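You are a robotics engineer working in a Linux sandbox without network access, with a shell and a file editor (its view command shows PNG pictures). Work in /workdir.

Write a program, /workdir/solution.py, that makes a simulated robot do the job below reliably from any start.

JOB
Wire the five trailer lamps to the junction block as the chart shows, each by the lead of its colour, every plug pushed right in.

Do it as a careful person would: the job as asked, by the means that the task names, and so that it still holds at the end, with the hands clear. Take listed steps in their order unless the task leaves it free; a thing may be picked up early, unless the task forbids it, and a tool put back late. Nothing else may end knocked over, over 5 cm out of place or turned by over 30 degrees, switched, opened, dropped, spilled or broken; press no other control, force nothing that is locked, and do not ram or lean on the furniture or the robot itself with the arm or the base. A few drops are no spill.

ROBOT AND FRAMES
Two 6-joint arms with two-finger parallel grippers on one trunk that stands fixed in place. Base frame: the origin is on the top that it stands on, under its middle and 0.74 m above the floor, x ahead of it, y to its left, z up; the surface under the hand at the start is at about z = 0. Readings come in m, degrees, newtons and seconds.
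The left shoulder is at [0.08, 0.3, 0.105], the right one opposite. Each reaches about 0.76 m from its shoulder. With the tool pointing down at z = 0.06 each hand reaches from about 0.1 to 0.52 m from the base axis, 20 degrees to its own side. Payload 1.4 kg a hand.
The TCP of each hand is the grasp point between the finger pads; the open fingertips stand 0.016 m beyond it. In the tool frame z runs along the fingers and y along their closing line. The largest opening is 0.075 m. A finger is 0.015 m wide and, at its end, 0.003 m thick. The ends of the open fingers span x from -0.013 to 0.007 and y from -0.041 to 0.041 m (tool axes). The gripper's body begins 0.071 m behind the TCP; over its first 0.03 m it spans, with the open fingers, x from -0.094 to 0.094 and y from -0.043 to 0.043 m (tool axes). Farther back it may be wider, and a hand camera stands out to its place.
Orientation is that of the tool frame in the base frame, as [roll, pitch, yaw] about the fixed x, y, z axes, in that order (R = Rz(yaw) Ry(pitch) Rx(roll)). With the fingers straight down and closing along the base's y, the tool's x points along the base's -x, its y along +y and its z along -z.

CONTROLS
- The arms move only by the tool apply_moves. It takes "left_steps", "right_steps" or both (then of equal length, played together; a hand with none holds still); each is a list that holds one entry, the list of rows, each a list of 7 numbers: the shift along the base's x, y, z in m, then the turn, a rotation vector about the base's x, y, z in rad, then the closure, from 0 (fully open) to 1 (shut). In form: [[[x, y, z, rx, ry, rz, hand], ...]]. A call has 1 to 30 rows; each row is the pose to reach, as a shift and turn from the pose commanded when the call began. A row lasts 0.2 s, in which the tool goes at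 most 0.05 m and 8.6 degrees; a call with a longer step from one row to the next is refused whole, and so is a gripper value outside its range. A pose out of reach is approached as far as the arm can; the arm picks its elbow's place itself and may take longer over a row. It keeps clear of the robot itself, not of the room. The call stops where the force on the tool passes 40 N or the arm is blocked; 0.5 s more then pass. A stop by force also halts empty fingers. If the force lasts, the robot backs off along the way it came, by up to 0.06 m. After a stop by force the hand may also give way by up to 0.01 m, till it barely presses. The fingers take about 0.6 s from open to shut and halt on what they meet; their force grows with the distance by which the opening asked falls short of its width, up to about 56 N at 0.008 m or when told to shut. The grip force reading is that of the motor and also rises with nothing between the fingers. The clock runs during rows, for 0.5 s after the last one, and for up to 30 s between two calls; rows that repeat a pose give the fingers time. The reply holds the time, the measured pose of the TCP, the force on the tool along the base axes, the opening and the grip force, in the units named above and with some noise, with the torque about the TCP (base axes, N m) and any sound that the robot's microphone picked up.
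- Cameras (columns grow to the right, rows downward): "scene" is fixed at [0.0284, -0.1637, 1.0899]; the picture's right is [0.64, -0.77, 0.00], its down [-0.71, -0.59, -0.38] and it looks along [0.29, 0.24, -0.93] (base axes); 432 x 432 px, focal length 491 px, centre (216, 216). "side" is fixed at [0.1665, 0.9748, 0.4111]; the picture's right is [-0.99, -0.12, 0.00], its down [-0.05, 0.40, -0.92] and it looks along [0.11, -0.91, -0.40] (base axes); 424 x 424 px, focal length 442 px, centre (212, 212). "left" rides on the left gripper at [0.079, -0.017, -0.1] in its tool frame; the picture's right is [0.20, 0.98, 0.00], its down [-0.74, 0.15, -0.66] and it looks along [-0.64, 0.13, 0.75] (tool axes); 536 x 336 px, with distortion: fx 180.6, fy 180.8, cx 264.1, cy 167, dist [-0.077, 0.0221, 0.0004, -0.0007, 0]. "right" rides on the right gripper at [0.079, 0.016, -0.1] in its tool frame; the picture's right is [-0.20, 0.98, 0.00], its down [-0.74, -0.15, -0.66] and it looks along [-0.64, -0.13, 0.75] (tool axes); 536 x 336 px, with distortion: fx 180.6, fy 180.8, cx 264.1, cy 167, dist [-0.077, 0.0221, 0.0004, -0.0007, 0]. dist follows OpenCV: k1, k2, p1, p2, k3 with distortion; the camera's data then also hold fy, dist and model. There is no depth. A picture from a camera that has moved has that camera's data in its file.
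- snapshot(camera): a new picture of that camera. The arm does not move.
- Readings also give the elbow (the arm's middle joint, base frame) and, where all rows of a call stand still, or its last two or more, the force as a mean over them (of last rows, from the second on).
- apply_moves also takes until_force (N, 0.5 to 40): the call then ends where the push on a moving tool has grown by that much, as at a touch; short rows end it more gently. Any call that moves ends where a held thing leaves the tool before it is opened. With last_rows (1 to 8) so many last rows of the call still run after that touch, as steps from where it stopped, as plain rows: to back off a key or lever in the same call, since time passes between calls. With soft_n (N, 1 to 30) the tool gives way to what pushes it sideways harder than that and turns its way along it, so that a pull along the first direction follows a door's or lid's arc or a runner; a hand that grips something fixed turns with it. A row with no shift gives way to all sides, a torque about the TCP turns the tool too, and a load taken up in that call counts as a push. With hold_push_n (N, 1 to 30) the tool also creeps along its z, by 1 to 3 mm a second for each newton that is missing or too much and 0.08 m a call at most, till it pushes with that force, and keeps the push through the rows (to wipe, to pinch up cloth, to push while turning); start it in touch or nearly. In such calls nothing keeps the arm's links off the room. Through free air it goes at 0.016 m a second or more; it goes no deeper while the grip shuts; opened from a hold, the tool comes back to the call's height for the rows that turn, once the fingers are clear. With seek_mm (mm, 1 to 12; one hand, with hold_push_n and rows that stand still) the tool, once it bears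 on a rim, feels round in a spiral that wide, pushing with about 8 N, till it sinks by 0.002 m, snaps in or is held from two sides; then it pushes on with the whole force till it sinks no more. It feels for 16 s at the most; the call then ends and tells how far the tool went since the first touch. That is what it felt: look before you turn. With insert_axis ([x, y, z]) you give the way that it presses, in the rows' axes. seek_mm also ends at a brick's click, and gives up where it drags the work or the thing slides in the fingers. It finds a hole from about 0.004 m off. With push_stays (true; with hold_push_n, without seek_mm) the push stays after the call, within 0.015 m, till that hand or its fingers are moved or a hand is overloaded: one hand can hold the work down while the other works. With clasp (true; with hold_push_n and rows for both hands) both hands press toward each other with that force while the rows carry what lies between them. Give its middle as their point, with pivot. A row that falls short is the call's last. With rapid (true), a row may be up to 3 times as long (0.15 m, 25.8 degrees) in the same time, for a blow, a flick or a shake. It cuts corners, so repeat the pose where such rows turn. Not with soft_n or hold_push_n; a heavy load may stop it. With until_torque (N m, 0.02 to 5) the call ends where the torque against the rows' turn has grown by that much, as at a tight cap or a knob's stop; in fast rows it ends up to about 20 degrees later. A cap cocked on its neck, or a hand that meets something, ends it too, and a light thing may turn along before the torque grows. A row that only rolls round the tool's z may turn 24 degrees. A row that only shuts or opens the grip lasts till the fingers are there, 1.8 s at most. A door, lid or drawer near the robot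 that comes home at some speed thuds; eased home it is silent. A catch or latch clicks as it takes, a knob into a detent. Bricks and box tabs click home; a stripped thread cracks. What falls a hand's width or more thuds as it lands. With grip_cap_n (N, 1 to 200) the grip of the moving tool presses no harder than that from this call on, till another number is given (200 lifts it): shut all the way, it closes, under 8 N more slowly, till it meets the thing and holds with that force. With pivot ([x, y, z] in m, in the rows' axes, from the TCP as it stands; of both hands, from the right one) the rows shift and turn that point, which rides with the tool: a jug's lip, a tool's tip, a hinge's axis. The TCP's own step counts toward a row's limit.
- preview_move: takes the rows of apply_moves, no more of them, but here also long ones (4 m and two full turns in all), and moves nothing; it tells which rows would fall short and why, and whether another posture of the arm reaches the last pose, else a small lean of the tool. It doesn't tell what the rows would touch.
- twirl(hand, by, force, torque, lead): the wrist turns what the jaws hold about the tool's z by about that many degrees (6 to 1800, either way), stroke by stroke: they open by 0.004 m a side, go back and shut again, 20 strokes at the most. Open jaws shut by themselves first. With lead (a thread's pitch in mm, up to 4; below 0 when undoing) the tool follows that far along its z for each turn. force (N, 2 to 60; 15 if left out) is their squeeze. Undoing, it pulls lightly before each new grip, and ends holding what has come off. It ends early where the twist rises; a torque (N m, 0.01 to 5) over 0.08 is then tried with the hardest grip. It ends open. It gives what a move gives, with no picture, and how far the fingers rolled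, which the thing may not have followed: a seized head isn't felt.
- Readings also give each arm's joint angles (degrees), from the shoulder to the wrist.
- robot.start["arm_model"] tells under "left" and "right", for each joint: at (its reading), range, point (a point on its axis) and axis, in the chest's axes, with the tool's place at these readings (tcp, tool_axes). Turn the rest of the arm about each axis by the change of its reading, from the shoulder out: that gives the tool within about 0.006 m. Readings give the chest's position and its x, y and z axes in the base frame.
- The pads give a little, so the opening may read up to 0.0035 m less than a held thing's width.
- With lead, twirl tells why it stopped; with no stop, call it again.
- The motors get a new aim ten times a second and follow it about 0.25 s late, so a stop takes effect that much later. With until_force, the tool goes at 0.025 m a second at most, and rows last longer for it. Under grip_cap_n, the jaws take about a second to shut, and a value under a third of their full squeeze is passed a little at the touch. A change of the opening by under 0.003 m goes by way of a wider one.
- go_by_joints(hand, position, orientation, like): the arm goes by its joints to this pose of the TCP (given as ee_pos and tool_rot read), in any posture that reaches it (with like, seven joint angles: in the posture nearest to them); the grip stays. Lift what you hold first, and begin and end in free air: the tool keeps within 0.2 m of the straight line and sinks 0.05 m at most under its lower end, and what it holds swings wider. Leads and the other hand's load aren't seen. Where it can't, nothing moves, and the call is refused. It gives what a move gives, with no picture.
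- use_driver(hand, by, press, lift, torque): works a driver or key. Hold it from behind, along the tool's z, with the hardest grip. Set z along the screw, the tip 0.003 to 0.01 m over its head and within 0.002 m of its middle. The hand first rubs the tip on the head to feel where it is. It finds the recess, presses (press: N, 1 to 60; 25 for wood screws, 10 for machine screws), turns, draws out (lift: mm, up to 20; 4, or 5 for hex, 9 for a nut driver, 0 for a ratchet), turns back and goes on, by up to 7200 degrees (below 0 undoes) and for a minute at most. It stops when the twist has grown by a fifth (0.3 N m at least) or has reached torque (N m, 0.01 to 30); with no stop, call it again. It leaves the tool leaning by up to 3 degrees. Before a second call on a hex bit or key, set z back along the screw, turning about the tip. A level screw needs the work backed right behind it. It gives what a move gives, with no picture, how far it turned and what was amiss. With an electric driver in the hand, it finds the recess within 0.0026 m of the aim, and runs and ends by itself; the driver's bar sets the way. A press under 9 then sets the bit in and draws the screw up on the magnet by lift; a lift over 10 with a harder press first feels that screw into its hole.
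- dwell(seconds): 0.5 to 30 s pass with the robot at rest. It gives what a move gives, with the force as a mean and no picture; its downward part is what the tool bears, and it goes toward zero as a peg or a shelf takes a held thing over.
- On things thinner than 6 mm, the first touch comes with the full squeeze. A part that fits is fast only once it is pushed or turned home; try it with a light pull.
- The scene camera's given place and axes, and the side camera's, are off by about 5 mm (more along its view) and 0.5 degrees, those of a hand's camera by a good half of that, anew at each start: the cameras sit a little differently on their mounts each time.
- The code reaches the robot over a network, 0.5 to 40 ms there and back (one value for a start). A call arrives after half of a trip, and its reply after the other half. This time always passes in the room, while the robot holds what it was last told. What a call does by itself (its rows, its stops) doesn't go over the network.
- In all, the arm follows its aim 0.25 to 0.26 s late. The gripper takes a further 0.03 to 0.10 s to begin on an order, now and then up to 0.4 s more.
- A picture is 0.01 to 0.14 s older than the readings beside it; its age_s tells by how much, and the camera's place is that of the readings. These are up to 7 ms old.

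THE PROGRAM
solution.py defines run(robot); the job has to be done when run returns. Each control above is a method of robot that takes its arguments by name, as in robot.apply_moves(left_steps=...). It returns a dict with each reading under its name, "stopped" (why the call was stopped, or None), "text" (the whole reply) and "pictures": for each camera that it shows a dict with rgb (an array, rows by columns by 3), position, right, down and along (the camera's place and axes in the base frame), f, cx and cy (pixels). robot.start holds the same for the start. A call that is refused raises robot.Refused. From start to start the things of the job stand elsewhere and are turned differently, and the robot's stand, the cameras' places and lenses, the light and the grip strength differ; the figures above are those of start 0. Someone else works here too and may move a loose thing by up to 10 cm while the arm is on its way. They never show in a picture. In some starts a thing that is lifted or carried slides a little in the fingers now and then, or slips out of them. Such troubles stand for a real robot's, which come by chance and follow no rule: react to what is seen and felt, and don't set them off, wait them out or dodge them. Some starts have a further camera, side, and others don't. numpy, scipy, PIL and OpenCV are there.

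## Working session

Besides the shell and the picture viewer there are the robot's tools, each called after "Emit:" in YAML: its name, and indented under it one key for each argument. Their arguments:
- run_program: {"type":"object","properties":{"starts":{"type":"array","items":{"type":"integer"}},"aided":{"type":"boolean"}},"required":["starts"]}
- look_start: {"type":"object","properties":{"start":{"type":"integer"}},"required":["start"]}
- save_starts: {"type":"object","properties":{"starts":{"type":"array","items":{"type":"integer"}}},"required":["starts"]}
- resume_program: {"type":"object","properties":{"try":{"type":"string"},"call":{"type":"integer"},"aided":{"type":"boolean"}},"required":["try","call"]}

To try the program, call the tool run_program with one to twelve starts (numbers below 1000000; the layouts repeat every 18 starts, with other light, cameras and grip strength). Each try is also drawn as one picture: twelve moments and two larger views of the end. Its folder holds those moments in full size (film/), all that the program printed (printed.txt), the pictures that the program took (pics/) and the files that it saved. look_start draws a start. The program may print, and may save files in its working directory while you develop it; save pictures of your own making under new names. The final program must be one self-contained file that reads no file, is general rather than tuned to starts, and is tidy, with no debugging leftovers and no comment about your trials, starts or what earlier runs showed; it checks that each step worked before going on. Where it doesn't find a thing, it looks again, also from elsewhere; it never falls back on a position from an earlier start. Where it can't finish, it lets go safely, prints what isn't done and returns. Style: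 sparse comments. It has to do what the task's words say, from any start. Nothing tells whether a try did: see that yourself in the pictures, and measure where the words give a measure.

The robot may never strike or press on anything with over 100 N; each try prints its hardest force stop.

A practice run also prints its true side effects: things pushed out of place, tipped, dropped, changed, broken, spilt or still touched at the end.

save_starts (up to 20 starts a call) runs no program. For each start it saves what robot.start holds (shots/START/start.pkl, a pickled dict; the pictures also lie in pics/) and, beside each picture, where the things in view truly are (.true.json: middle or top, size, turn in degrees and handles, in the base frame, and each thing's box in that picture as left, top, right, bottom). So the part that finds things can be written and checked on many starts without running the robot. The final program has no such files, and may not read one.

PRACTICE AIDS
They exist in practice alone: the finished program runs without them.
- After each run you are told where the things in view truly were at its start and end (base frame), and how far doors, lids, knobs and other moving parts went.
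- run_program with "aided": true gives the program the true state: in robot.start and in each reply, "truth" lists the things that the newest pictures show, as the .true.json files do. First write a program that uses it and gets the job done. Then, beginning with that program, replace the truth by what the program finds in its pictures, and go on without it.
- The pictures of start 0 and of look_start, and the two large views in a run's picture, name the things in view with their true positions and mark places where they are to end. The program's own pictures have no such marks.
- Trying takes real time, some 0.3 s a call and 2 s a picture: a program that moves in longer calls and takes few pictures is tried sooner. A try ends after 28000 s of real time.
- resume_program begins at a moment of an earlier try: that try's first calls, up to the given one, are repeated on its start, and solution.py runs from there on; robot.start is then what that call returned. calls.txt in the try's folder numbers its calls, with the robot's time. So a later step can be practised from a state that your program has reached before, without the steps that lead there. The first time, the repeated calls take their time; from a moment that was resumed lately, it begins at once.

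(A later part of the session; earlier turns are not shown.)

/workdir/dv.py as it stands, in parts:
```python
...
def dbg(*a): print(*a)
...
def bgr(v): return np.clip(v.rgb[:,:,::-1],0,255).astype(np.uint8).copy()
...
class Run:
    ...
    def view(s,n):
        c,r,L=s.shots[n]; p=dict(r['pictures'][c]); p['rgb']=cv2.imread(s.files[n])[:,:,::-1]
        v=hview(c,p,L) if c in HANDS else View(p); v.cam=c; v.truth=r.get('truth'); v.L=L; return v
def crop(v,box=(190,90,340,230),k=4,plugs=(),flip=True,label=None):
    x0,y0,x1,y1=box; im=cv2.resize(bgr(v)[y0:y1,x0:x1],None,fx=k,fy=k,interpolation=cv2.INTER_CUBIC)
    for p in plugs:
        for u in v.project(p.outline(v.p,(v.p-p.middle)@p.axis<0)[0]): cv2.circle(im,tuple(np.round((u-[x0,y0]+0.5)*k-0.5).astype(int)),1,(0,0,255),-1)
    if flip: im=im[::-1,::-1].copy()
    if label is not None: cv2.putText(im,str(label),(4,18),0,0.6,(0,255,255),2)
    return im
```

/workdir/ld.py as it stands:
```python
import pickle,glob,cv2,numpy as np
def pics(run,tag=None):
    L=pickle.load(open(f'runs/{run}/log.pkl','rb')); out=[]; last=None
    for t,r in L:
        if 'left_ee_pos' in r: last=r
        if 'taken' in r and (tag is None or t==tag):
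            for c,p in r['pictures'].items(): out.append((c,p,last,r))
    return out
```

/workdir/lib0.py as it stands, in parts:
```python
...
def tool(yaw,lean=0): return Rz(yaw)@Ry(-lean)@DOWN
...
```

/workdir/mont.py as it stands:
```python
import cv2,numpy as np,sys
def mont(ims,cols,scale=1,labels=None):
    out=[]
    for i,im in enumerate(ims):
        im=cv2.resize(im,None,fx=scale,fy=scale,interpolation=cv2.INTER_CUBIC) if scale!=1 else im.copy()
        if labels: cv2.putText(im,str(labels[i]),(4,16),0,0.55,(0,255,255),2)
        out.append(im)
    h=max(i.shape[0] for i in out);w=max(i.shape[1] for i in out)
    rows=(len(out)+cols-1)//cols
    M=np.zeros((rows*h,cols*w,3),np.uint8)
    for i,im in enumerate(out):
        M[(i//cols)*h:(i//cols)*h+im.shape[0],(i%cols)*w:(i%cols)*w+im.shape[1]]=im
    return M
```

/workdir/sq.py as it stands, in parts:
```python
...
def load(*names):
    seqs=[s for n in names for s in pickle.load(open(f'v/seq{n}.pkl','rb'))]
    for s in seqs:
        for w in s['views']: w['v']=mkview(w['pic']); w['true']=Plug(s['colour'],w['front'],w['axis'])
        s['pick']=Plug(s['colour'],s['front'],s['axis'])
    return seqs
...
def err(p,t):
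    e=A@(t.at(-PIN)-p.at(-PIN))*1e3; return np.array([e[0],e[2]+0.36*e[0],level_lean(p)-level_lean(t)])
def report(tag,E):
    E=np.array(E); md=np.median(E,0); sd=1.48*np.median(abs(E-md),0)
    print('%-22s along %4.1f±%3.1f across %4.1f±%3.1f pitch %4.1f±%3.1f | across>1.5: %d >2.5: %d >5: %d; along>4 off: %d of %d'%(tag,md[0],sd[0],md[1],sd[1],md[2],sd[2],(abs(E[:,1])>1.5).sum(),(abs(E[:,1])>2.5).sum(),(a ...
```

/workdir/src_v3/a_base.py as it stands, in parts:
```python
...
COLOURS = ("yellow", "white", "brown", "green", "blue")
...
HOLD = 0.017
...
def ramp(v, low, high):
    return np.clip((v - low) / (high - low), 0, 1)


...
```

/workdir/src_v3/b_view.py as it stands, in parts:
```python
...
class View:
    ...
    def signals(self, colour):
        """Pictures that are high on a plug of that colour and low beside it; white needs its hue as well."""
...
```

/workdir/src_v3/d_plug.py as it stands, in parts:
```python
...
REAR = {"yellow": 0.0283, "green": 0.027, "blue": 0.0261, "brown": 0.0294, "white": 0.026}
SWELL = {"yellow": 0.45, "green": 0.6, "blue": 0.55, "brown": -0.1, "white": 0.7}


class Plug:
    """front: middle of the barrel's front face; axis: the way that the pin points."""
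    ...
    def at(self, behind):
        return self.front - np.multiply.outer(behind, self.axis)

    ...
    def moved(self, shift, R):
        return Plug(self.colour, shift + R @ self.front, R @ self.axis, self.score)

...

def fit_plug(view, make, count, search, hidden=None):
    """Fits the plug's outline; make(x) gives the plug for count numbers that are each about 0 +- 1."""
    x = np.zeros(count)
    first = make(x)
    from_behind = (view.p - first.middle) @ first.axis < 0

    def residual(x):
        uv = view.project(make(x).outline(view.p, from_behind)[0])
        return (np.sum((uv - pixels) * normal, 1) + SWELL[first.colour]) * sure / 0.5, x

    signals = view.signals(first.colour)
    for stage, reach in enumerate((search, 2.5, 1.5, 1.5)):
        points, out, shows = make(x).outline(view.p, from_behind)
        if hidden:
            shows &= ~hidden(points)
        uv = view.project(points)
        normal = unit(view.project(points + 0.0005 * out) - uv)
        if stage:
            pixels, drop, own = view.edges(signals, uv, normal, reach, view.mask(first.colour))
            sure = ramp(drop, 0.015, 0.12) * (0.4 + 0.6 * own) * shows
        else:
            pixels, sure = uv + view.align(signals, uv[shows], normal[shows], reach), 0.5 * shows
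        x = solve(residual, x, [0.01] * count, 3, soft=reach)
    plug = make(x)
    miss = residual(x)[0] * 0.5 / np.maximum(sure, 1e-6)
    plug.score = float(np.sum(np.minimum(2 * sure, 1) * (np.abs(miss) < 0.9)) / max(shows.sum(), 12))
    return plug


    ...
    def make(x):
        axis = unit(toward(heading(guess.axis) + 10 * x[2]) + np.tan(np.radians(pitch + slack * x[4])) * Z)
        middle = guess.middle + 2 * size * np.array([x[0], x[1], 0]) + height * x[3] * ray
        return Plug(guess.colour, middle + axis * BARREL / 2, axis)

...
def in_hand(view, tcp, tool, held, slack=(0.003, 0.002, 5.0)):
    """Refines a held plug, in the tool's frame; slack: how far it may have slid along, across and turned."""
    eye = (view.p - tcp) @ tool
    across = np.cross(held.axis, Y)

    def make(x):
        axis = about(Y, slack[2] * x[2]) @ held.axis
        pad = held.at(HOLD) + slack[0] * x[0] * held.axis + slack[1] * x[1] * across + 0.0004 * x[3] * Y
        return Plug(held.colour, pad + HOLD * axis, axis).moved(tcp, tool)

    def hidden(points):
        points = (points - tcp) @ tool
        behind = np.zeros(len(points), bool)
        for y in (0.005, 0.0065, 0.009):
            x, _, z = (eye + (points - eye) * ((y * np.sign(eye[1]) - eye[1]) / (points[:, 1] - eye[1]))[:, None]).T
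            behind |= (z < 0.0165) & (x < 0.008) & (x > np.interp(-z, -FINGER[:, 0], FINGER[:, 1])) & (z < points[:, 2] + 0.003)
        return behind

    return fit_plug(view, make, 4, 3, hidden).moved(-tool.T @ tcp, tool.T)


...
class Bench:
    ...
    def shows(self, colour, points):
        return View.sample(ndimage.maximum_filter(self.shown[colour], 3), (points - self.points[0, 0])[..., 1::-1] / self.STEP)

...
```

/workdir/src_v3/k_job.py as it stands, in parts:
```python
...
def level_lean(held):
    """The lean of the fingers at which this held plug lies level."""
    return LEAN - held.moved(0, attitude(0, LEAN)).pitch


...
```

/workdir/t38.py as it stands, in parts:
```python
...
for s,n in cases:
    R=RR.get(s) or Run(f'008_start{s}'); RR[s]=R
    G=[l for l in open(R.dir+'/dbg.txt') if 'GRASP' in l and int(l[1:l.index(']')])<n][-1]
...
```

View /workdir/runs/008_start10/film.png

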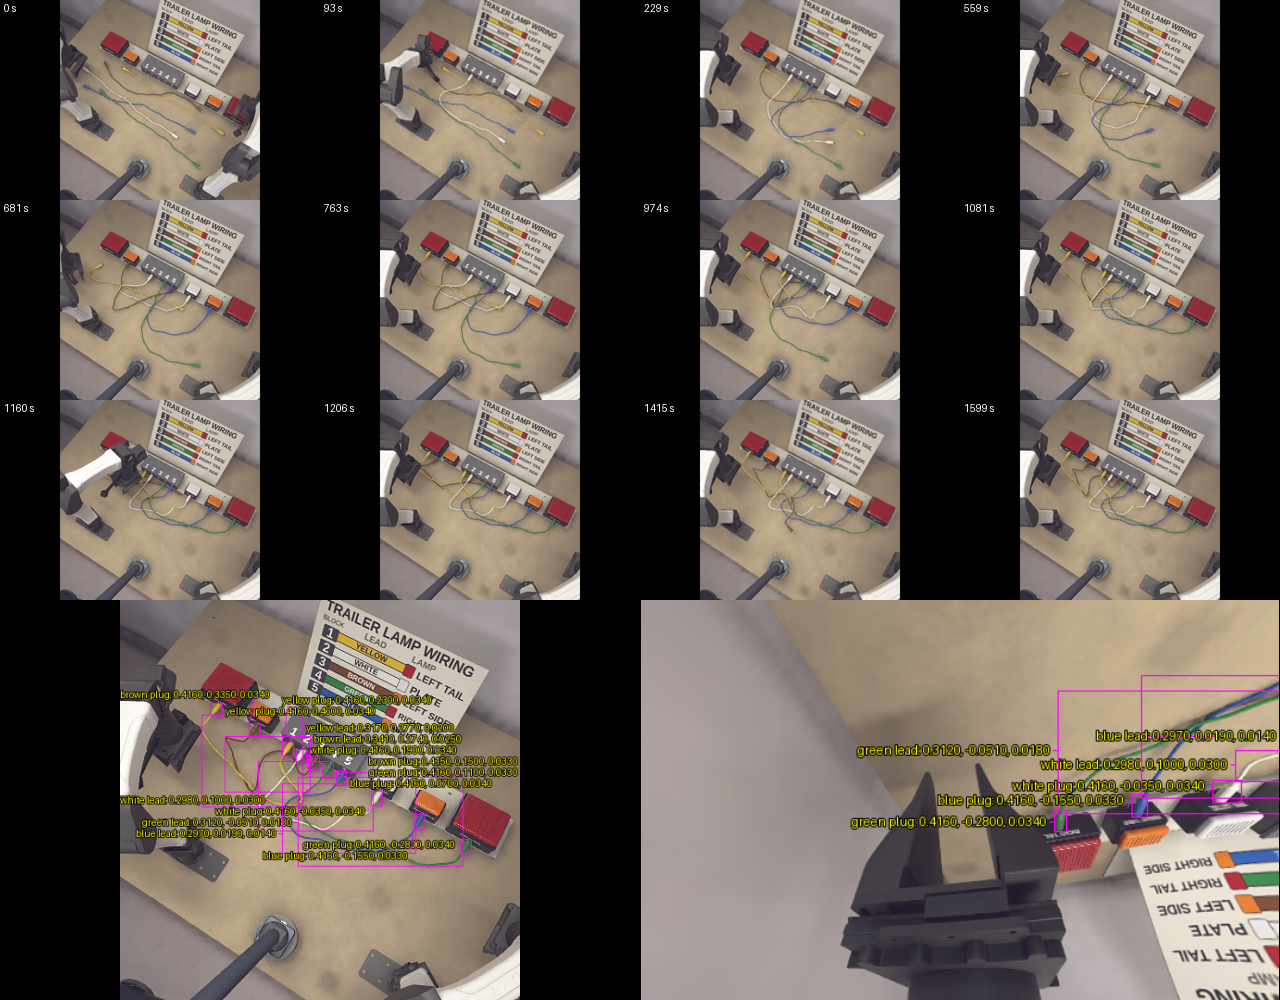

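```bash
cd /workdir; cat t35.py sq.py t36.py
```

```text
# dataset: insertion sequences (views up to first contact) with true tips
from dv import *
import sys,dv,re
dv.dbg=lambda *a:None
seqs=[]
for d in sorted(glob.glob(f'runs/{sys.argv[1]}_start*')):
    r=Run(d.split('/')[1]); b=[k for n in r.keeps for t,k in r.keeps[n] if t=='board'][0]; B=Board(b['origin'],b['yaw'])
    last={}
    for n in sorted(r.calls):
        for t in r.calls[n][2].get('truth') or []:
            if 'plug' in t['name'] and abs(t['centre'][2]-0.034)<0.0015 and abs(t['tilt']-90)<6:
                l=B.local(t['centre']); name=min(SOCKETS,key=lambda k:abs(SOCKETS[k]-l[1]))
                if abs(l[0]+0.0155)<0.015: last[name]=np.array(t['centre'])
    X0=np.median([c[0] for c in last.values()]); Y0=np.median([c[1]-SOCKETS[k] for k,c in last.items()])
    H={n:k for n in r.keeps for t,k in r.keeps[n] if t=='held'}; cur=None
    for l in open(d+'/dbg.txt'):
        m=re.match(r'\[(\d+)\] (\w+)',l)
        if not m: continue
        n,w=int(m[1]),m[2]
        if w=='GRASP' and '-> (' not in l: name=l.split('-> ')[1].split(' entry')[0]
        if w=='held':
            f=[float(v) for v in re.findall(r'-?\d+\.\d*',l.split('held')[1])]; A=attitude(0,LEAN); ph=np.radians(LEAN-f[3])
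            ax=A.T@[np.cos(ph),0,np.sin(ph)]; cur=dict(s=d.split('start')[1],n=n,name=name,front=PAD+A.T@np.array(f[:3])/1e3+HOLD*ax,axis=ax,views=[])
        if w=='hold' and cur:
            k=H[n]; v=r.view(n); v.p,v.R=k['p'],k['R']; cur['colour']=k['colour']; cur['hand']=v.cam
            home=last.get(name,np.array([X0,Y0+SOCKETS[name],0]))*[1,1,0]+0.0345*Z
            T=min([t for t in v.truth if t['name']==k['colour']+' plug'],key=lambda t:np.linalg.norm(t['centre']-(home-B.socket(name)+k['tool'][0])))
            tilt=np.radians(T['tilt']-90); way=np.array([np.cos(tilt),0,np.sin(tilt)])
            tip=B.socket(name)+B.R@(T['centre']-home+0.024*way-0.0155*X)
            tp=Plug(k['colour'],tip-PIN*B.R@way,B.R@way).moved(-k['tool'][1].T@k['tool'][0],k['tool'][1].T)
            x0,y0=205,95; pic=dict(rgb=v.rgb[y0:y0+125,x0:x0+125].astype(np.uint8),tone=v.tone[y0:y0+125,x0:x0+125].astype(np.float32),K=v.K-[[0,0,x0],[0,0,y0],[0,0,0]],dist=v.dist,p=v.p,R=v.R)
            cur['views'].append(dict(n=n,pic=pic,tool=k['tool'],front=tp.front,axis=tp.axis))
        if w in('contact','NOT','DROPPED') and cur:
            if cur['views']: seqs.append(cur)
            cur=None
pickle.dump(seqs,open(f'v/seq{sys.argv[1]}.pkl','wb')); print(len(seqs),sum(len(s['views']) for s in seqs))
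from dv import *
def mkview(pic):
    v=View.__new__(View); v.rgb=pic['rgb'].astype(np.float32); v.tone=pic['tone']; v.grey=v.tone.mean(2); v.K=pic['K']; v.dist=pic['dist']; v.p=pic['p']; v.R=pic['R']
    v.own=np.zeros(v.grey.shape,np.float32); v._masks=None; v._signals={}; return v
def load(*names):
    seqs=[s for n in names for s in pickle.load(open(f'v/seq{n}.pkl','rb'))]
    for s in seqs:
        for w in s['views']: w['v']=mkview(w['pic']); w['true']=Plug(s['colour'],w['front'],w['axis'])
        s['pick']=Plug(s['colour'],s['front'],s['axis'])
    return seqs
A=attitude(0,LEAN)
def err(p,t):
    e=A@(t.at(-PIN)-p.at(-PIN))*1e3; return np.array([e[0],e[2]+0.36*e[0],level_lean(p)-level_lean(t)])
def report(tag,E):
    E=np.array(E); md=np.median(E,0); sd=1.48*np.median(abs(E-md),0)
    print('%-22s along %4.1f±%3.1f across %4.1f±%3.1f pitch %4.1f±%3.1f | across>1.5: %d >2.5: %d >5: %d; along>4 off: %d of %d'%(tag,md[0],sd[0],md[1],sd[1],md[2],sd[2],(abs(E[:,1])>1.5).sum(),(abs(E[:,1])>2.5).sum(),(abs(E[:,1])>5).sum(),(abs(E[:,0]-md[0])>4).sum(),len(E)))
from sq import *
S=load('008')
report('pick',[err(s['pick'],s['views'][-1]['true']) for s in S])
print('true pitch change',np.sort(np.round([level_lean(s['pick'])-level_lean(s['views'][-1]['true']) for s in S])).astype(int))
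def run(tag,f):
    E=[]
    for s in S:
        h=s['pick']
        for w in s['views']: h=f(w,h,s['pick'])
        E.append(err(h,w['true'])); s[tag]=h
    report(tag,E); return E
def plain(w,h,p): return in_hand(w['v'],*w['tool'],h)
def anchored(sl):
    def f(w,h,p): return in_hand(w['v'],*w['tool'],Plug(h.colour,h.at(HOLD+0.008)+(HOLD+0.008)*p.axis,p.axis),sl)
    return f
run('iterated',plain); run('single',lambda w,h,p:plain(w,p,p)); run('anch5',anchored((0.003,0.002,5))); run('anch3',anchored((0.003,0.002,3)))
```

```bash
cd /workdir; cat > t42.py <<'E'
from sq import *
S=load('008')
def run(tag,f):
    E=[];bad=[]
    for s in S:
        h=s['pick']
        for w in s['views']: h=f(w,h,s['pick'])
        E.append(err(h,w['true'])); s[tag]=h
        if abs(E[-1][1])>2.5 or abs(E[-1][0]-3)>5: bad.append((s['s'],s['n'],s['colour'][:2],np.round(E[-1]).astype(int).tolist(),np.round(err(s['pick'],w['true'])).astype(int).tolist(),round(h.score,2)))
    report(tag,E); print(bad); return E
def guard(a,b,c,d,bonus=0.06,slides=(0,-0.008,0.006,-0.015),thr=0.4,good=0.6):
    def f(w,h,p):
        def merit(fit):
            tipped=np.degrees(np.arccos(min(fit.axis@p.axis,1)))
            off=abs((fit.at(HOLD)-p.at(HOLD))@np.cross(p.axis,Y))
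            return fit.score-0.6*ramp(tipped,a,b)-0.6*ramp(off,c,d)
        best=in_hand(w['v'],*w['tool'],h)
        if merit(best)<good:
            for s in slides:
                fit=in_hand(w['v'],*w['tool'],p.moved(s*p.axis,np.eye(3)))
                if merit(fit)>merit(best)+bonus: best=fit
        return best if merit(best)>thr else Plug(h.colour,h.front,h.axis,0)
    return f
run('iter',lambda w,h,p:in_hand(w['v'],*w['tool'],h))
run('g1',guard(7,14,0.003,0.006))
run('g2',guard(6,12,0.002,0.005))
run('g3',guard(7,14,0.003,0.006,good=2))
E
python3 t42.py
```

```text
iter                   along  3.0±1.4 across -0.2±0.8 pitch  0.0±1.9 | across>1.5: 11 >2.5: 5 >5: 5; along>4 off: 5 of 154
[('11', 43, 'ye', [-2, -1, -2], [-10, -2, -2], 1.0), ('15', 586, 'gr', [4, 7, 13], [2, 1, 2], 0.62), ('15', 691, 'gr', [3, 8, 14], [3, 1, 1], 0.74), ('15', 883, 'gr', [6, 13, 20], [3, 0, 1], 0.69), ('17', 717, 'ye', [3, 6, 8], [1, 1, 0], 0.79), ('3', 132, 'wh', [-3, -1, -4], [-28, -2, 2], 0.48), ('5', 1111, 'wh', [5, 14, 23], [-5, -1, 4], 0.85), ('8', 1117, 'wh', [-3, -1, -1], [-7, -1, 7], 0.64), ('8', 1181, 'wh', [-2, -1, 0], [-3, 0, 5], 0.74)]
g1                     along  3.0±1.7 across -0.2±0.8 pitch  0.1±1.9 | across>1.5: 10 >2.5: 3 >5: 1; along>4 off: 8 of 154
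[('10', 276, 'wh', [-6, 0, 6], [-5, 1, 7], 0.57), ('10', 675, 'wh', [-15, -3, -5], [-19, -5, -11], 0.56), ('11', 43, 'ye', [-2, -1, -2], [-10, -2, -2], 1.0), ('17', 214, 'wh', [-11, -3, -12], [-18, -3, -8], 0), ('17', 717, 'ye', [3, 6, 8], [1, 1, 0], 0.79), ('3', 132, 'wh', [-28, -2, 2], [-28, -2, 2], 0), ('3', 268, 'wh', [-17, -2, -8], [-16, 0, -5], 0.54), ('8', 1117, 'wh', [-4, -1, 0], [-7, -1, 7], 0.55)]
g2                     along  3.0±1.8 across -0.2±0.7 pitch  0.2±2.0 | across>1.5: 12 >2.5: 3 >5: 1; along>4 off: 8 of 154
[('10', 675, 'wh', [-15, -3, -5], [-19, -5, -11], 0.56), ('11', 43, 'ye', [-2, -1, -2], [-10, -2, -2], 1.0), ('17', 214, 'wh', [-11, -3, -12], [-18, -3, -8], 0), ('17', 717, 'ye', [3, 6, 7], [1, 1, 0], 0.75), ('3', 132, 'wh', [-28, -2, 2], [-28, -2, 2], 0), ('3', 268, 'wh', [-17, -2, -8], [-16, 0, -5], 0.54), ('7', 134, 'wh', [-15, -2, -4], [-15, -2, -4], 0), ('8', 1117, 'wh', [-2, -1, 1], [-7, -1, 7], 0.61)]
g3                     along  2.8±1.9 across -0.2±0.7 pitch  0.1±2.1 | across>1.5: 12 >2.5: 3 >5: 1; along>4 off: 12 of 154
[('10', 276, 'wh', [-6, 0, 6], [-5, 1, 7], 0.57), ('10', 675, 'wh', [-15, -3, -5], [-19, -5, -11], 0.56), ('11', 43, 'ye', [-2, -1, -2], [-10, -2, -2], 1.0), ('17', 214, 'wh', [-11, -3, -12], [-18, -3, -8], 0), ('17', 717, 'ye', [6, 6, 8], [1, 1, 0], 0.84), ('3', 132, 'wh', [-28, -2, 2], [-28, -2, 2], 0), ('3', 268, 'wh', [-17, -2, -8], [-16, 0, -5], 0.54), ('8', 1117, 'wh', [-4, -1, 0], [-7, -1, 7], 0.55)]
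```

```bash
cd /workdir; cat > t43.py <<'E'
from dv import *
import sys
ims=[]
for s,a,b in [(17,200,214),(3,118,132),(10,661,675),(7,120,134)]:
    R=Run(f'008_start{s}'); row=[]
    for l in open(R.dir+'/dbg.txt'):
        n=int(l[1:l.index(']')]) if l.startswith('[') else -1
        if a<=n<=b and ('refind' in l or 'down' in l or 'held' in l or 'touch' in l): print(s,l.strip()[:130])
    for n in range(a,b+1):
        for t,k in R.keeps.get(n,[]):
            if t=='plug': row.append(crop(R.view(n),(215,95,335,215),2,[Plug(k['colour'],k['front'],k['axis'])],label=f'{s}:{n}'))
    ims+=(row+[row[0]*0]*6)[:6]
cv2.imwrite('v/a.png',mont(ims,6))
E
python3 t43.py
```

```text
17 [202] refind [167.7 372.2 3.8] 91.326 pitch 1.586 0.960 0.938 true (164 369 7) tilt 90
17 [204] refind [163.6 370.9 7.4] 91.452 pitch 1.198 0.825 0.856 true (164 369 7) tilt 90
17 [206] down 0 along 12.426 up -21.445 pitch 3.557 0.686 true (164 369 7) tilt 90
17 [208] down 1 along 9.716 up -6.056 pitch 5.137 0.811 true (164 369 7) tilt 90
17 [210] down 2 along 7.460 up -6.206 pitch 7.009 0.699 true (164 369 7) tilt 90
17 [212] down 3 along 7.469 up -6.234 pitch 7.196 0.746 true (164 369 7) tilt 90
17 [214] held [ 6.5 0. -7.4] lean 27.190
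3 [120] refind [ 152.5 -209.6 14.4] -77.435 pitch 1.650 0.955 0.963 true (157 -199 7) tilt 90
3 [122] refind [ 148.6 -203.9 17.2] -77.660 pitch 2.540 0.826 0.988 true (157 -199 7) tilt 90
3 [124] down 0 along 1.425 up -14.778 pitch 2.128 0.916 true (157 -199 7) tilt 90
3 [126] down 1 along 1.532 up -3.237 pitch 0.405 0.719 true (157 -199 7) tilt 90
3 [128] down 2 along 8.676 up 0.140 pitch -0.409 0.523 true (157 -199 7) tilt 90
3 [130] down 3 along 19.669 up -6.046 pitch -0.644 0.619 true (157 -199 7) tilt 90
3 [132] held [18.3 0. -7.3] lean 38.442
10 [663] refind [252.9 415.8 -6.4] 67.968 pitch -1.033 0.801 0.625 true (252 401 10) tilt 77
10 [665] refind [262.3 434. -5.3] 72.562 pitch -1.801 0.755 0.643 true (252 401 10) tilt 77
10 [667] down 0 along -15.656 up -9.073 pitch -2.333 0.586 true (252 401 10) tilt 77
10 [669] down 1 along -11.233 up -1.157 pitch -4.887 0.582 true (252 401 10) tilt 77
10 [671] down 2 along -5.442 up -0.711 pitch -8.513 0.419 true (252 401 10) tilt 77
10 [673] down 3 along -5.716 up -1.203 pitch -9.129 0.368 true (252 401 10) tilt 77
10 [675] held [-4.9 0. -2.3] lean 38.978
7 [124] refind [209.8 361.6 0.4] 102.799 pitch 0.670 0.902 0.938 true (215 364 7) tilt 90
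7 [126] refind [205. 370.6 -1.2] 100.482 pitch 0.664 0.543 0.666 true (215 364 7) tilt 90
7 [128] down 0 along 2.219 up -14.226 pitch 1.110 0.573 true (215 364 7) tilt 90
7 [130] down 1 along 4.386 up -3.861 pitch 0.905 0.464 true (215 364 7) tilt 90
7 [132] down 2 along 1.693 up -3.803 pitch 1.092 0.543 true (215 364 7) tilt 90
7 [134] held [ 1.9 0. -4. ] lean 33.714
```

View /workdir/v/a.png

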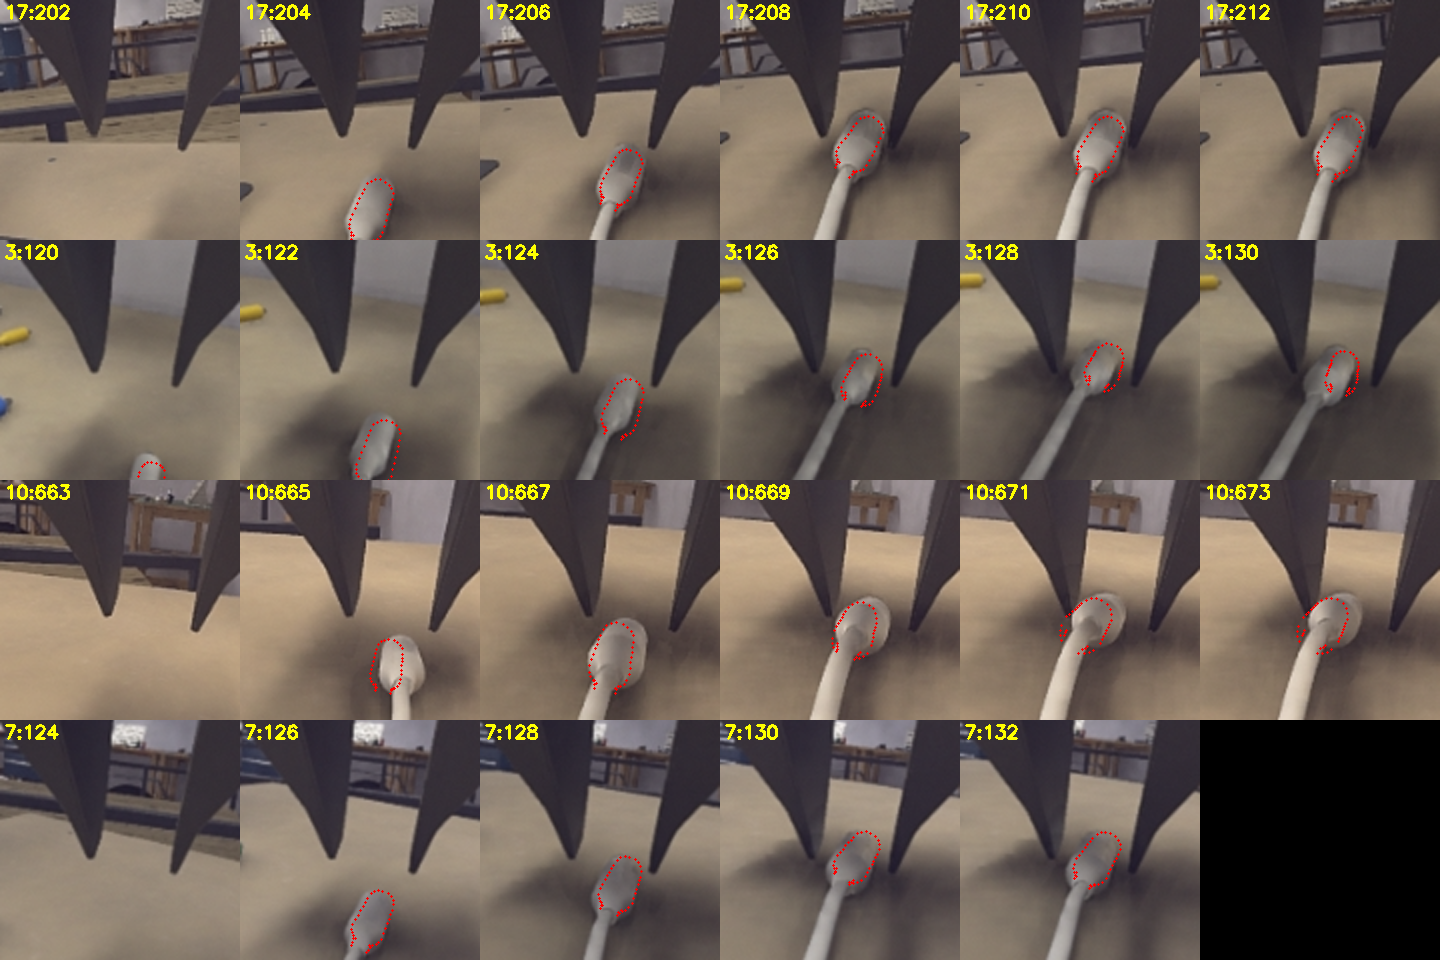

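```bash
cd /workdir; cat > t44.py <<'E'
from dv import *
cases=[(17,208),(3,126),(10,669),(7,130),(8,1111),(5,1105)]
rows=[[],[],[],[]]
for s,n in cases:
    R=Run(f'008_start{s}'); n=min(R.shots,key=lambda k:abs(k-n)); v=R.view(n)
    def c(im): return cv2.resize(im[95:215,215:335],None,fx=2,fy=2,interpolation=cv2.INTER_CUBIC)[::-1,::-1]
    def g(x,a,b): return np.repeat((ramp(c(x.astype(np.float32)),a,b)*255).astype(np.uint8)[...,None],3,2)
    sg=v.signals('white'); t=cv2.GaussianBlur(v.tone,(0,0),0.8)
    rows[0].append(c(bgr(v))); rows[1].append(g(sg[0],0,2)); rows[2].append(g(sg[1],-0.2,0.9)); rows[3].append(g(np.log((t[...,2]+0.02)/(t[...,0]+0.02)),-0.05,0.4))
cv2.imwrite('v/a.png',np.vstack([np.hstack(r) for r in rows]))
E
python3 t44.py; cat > t45.py <<'E'
from sq import *
S=load('008')
for c in COLOURS:
    E=np.array([err(s['pick'],s['views'][0]['true']) for s in S if s['colour']==c]); print(c,np.sort(np.round(E[:,0])).astype(int))
E
python3 t45.py
```

```text
yellow [-9 -5 -4 -3 -3 -3 -3 -3 -2 -2 -2 -1  0  0  0  0  1  1  1  1  1  1  2  2  3  3  3  7]
white [-28 -18 -16 -16 -15  -7  -5  -5  -5  -4  -4  -4  -3  -3  -3  -3  -2  -2  -1   0   2   2   2   3   4   4   4   4   5   5   5   5   5   5   6   6   6   8   8]
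brown [-4 -1 -1 -1  0  0  0  1  1  1  1  1  2  2  2  2  3  3  3  4  4  4  4  5  5  5  6  6  8 10 10]
green [-8 -5 -5 -4 -3 -2 -1 -1 -1 -1 -1  0  0  0  0  1  1  2  2  2  2  3  3  3  3  3  3  4  5]
blue [-5 -3 -1 -1 -1  1  1  1  1  1  2  2  2  2  2  3  3  3  3  3  4  4  4  4  5  5  6]
```

View /workdir/v/a.png

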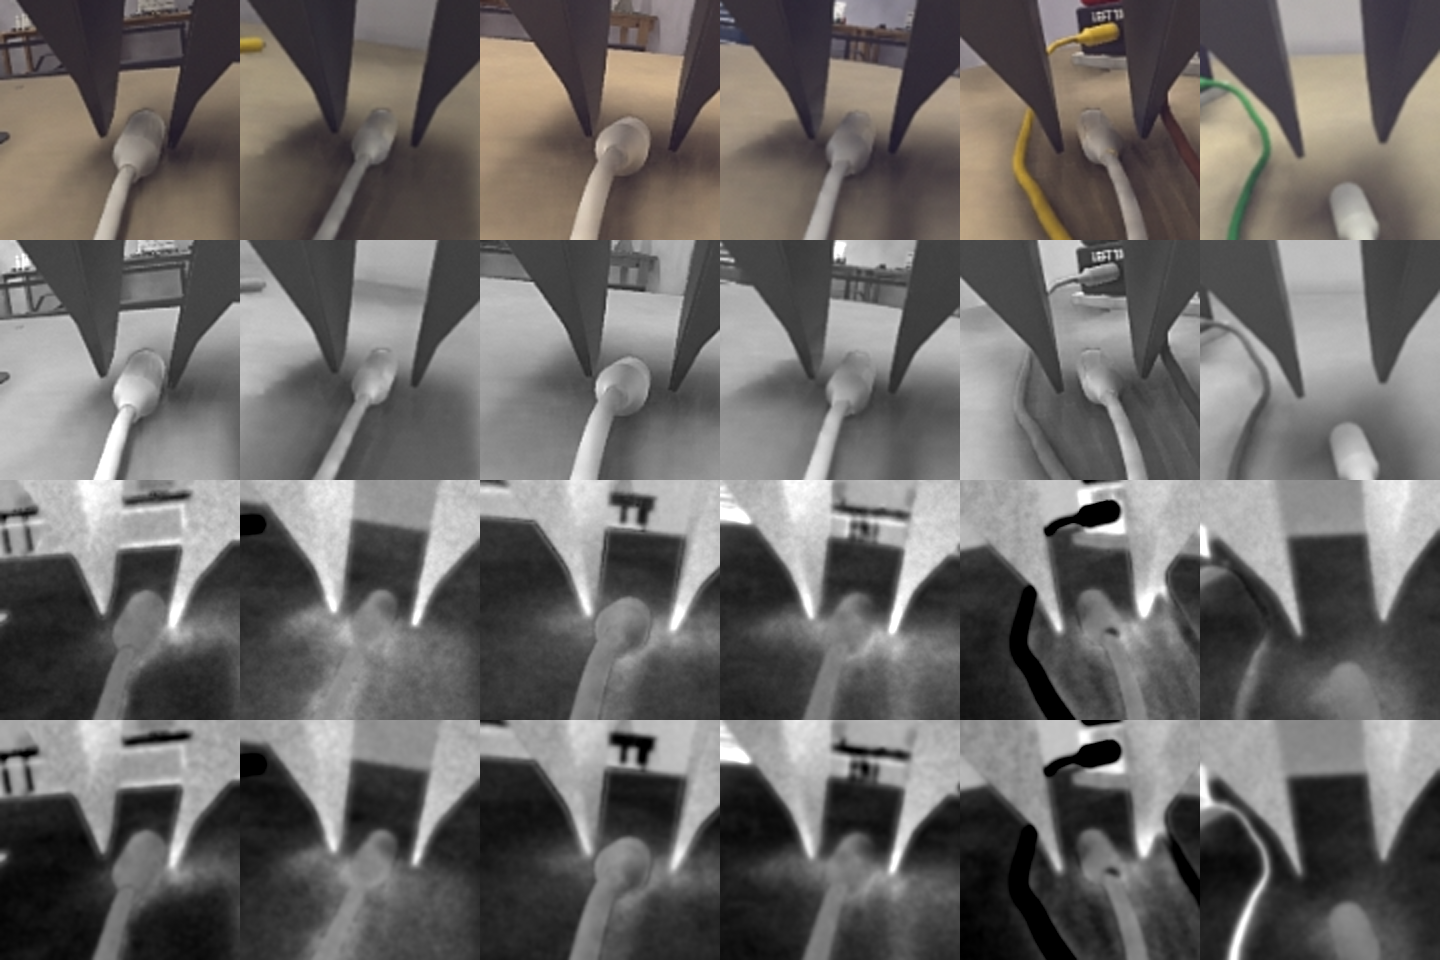

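```bash
cd /workdir; cp -r src src_v3b 2>/dev/null; python3 - <<'E'
import re
p='src/d_plug.py'; s=open(p).read()
s=s.replace('''def fit_plug(view, make, count, search, hidden=None):''','''def fit_plug(view, make, count, search, hidden=None, swell=0.0):''')
s=s.replace('''+ SWELL[first.colour]) * sure''','''+ SWELL[first.colour] + swell) * sure''')
s=s.replace('''            shows &= ~hidden(points)
''','''            shows &= ~hidden(points)
        if not shows.any():
            return make(x)
''')
s=s.replace('''    return fit_plug(view, make, 4, 3, hidden).moved(-tool.T @ tcp, tool.T)''','''    return fit_plug(view, make, 4, 3, hidden, SWELL_HELD).moved(-tool.T @ tcp, tool.T)''')
s=s.replace('''"white": 0.7}
''','''"white": 0.7}
SWELL_HELD = 0.2
''')
open(p,'w').write(s)
E
cat > t42.py <<'E'
from sq import *
import dv
S=load('008')
def run(tag,f):
    E=[];bad=[]
    for s in S:
        h=s['pick']
        for w in s['views']: h=f(w,h,s['pick'])
        E.append(err(h,w['true'])); s[tag]=h
        if abs(E[-1][1])>2.5 or abs(E[-1][0])>5: bad.append((s['s'],s['n'],s['colour'][:2],np.round(E[-1]).astype(int).tolist(),np.round(err(s['pick'],w['true'])).astype(int).tolist(),round(h.score,2)))
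    report(tag,E); print(bad); E=np.array(E)
    print({c:np.median(E[[s['colour']==c for s in S]],0).round(1).tolist() for c in COLOURS}); return E
def guard(a,b,bonus=0.06,slides=(0,-0.008,0.006,-0.015),thr=0.35,good=0.6,k=0.6):
    def f(w,h,p):
        def merit(fit):
            return fit.score-k*ramp(abs(level_lean(fit)-level_lean(p)),a,b)
        best=in_hand(w['v'],*w['tool'],h)
        if merit(best)<good:
            for s in slides:
                fit=in_hand(w['v'],*w['tool'],p.moved(s*p.axis,np.eye(3)))
                if merit(fit)>merit(best)+bonus: best=fit
        return best if merit(best)>thr else Plug(h.colour,h.front,h.axis,0)
    return f
for sw in (0.2,0.3):
    dv.SWELL_HELD=sw
    run('g1 %s'%sw,guard(6,13))
    run('g2 %s'%sw,guard(4,14,k=0.5))
E
python3 t42.py
```

```text
g1 0.2                 along  1.5±1.7 across -0.1±0.8 pitch  0.4±1.9 | across>1.5: 11 >2.5: 2 >5: 0; along>4 off: 10 of 154
[('10', 1054, 'br', [6, 2, 4], [10, 1, 1], 0.45), ('14', 183, 'wh', [5, 0, 0], [2, -1, 0], 0.79), ('15', 282, 'wh', [-5, 0, 7], [-4, 2, 9], 0.62), ('15', 691, 'gr', [0, 3, 5], [3, 1, 1], 0.6), ('17', 717, 'ye', [1, 5, 6], [1, 1, 0], 0.76), ('2', 258, 'wh', [6, 0, 2], [-3, 0, 7], 0.8), ('3', 132, 'wh', [-28, -2, 2], [-28, -2, 2], 0), ('3', 491, 'br', [6, 1, 3], [3, -2, 0], 0.62), ('5', 76, 'wh', [5, -1, 0], [8, 0, 2], 0.86), ('7', 750, 'wh', [5, 0, 0], [5, 0, 2], 0.82), ('8', 1117, 'wh', [-6, -1, 1], [-7, -1, 7], 0.53)]
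{'yellow': [-0.2, 0.3, 1.1], 'white': [2.5, -0.4, -0.9], 'brown': [2.0, 0.3, 1.1], 'green': [0.2, 0.1, 1.2], 'blue': [1.9, -0.3, 0.0]}
g2 0.2                 along  1.5±1.7 across -0.1±0.8 pitch  0.5±1.9 | across>1.5: 10 >2.5: 2 >5: 0; along>4 off: 9 of 154
[('10', 1054, 'br', [6, 2, 4], [10, 1, 1], 0.45), ('14', 183, 'wh', [5, 0, 0], [2, -1, 0], 0.79), ('15', 282, 'wh', [-6, 0, 4], [-4, 2, 9], 0.63), ('15', 691, 'gr', [0, 3, 5], [3, 1, 1], 0.6), ('17', 717, 'ye', [1, 5, 6], [1, 1, 0], 0.76), ('2', 258, 'wh', [6, 0, 2], [-3, 0, 7], 0.8), ('3', 132, 'wh', [-28, -2, 2], [-28, -2, 2], 0), ('3', 491, 'br', [6, 1, 3], [3, -2, 0], 0.62), ('5', 76, 'wh', [5, -1, 0], [8, 0, 2], 0.86), ('7', 750, 'wh', [5, 0, 0], [5, 0, 2], 0.82)]
{'yellow': [-0.2, 0.3, 1.1], 'white': [2.5, -0.3, -0.8], 'brown': [2.0, 0.3, 1.1], 'green': [0.2, 0.2, 1.2], 'blue': [1.9, -0.3, 0.0]}
g1 0.3                 along  0.6±1.7 across  0.0±0.8 pitch  0.6±1.8 | across>1.5: 11 >2.5: 4 >5: 2; along>4 off: 8 of 154
[('10', 276, 'wh', [-6, 1, 7], [-5, 1, 7], 0.5), ('10', 675, 'wh', [-14, -2, -5], [-19, -5, -11], 0.58), ('15', 282, 'wh', [-7, 0, 7], [-4, 2, 9], 0.68), ('15', 691, 'gr', [0, 3, 5], [3, 1, 1], 0.59), ('17', 717, 'ye', [0, 6, 8], [1, 1, 0], 0.79), ('3', 132, 'wh', [-27, -3, 2], [-28, -2, 2], 0), ('5', 997, 'wh', [4, 6, 9], [5, 1, 4], 0.47), ('8', 1117, 'wh', [-7, -1, 1], [-7, -1, 7], 0.53)]
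{'yellow': [-1.1, 0.4, 1.2], 'white': [1.5, -0.3, -0.7], 'brown': [1.3, 0.4, 1.2], 'green': [-0.4, 0.2, 1.2], 'blue': [1.1, -0.2, 0.1]}
g2 0.3                 along  0.6±1.7 across  0.0±0.7 pitch  0.5±1.7 | across>1.5: 9 >2.5: 3 >5: 0; along>4 off: 6 of 154
[('10', 276, 'wh', [-6, 1, 7], [-5, 1, 7], 0.5), ('15', 691, 'gr', [0, 3, 5], [3, 1, 1], 0.59), ('17', 717, 'ye', [0, 5, 6], [1, 1, 0], 0.76), ('3', 132, 'wh', [-27, -3, 2], [-28, -2, 2], 0), ('8', 1117, 'wh', [-7, -1, 1], [-7, -1, 7], 0.53)]
{'yellow': [-1.1, 0.4, 1.2], 'white': [1.7, -0.3, -0.7], 'brown': [1.3, 0.4, 1.2], 'green': [-0.4, 0.2, 1.2], 'blue': [0.9, -0.2, 0.1]}
```

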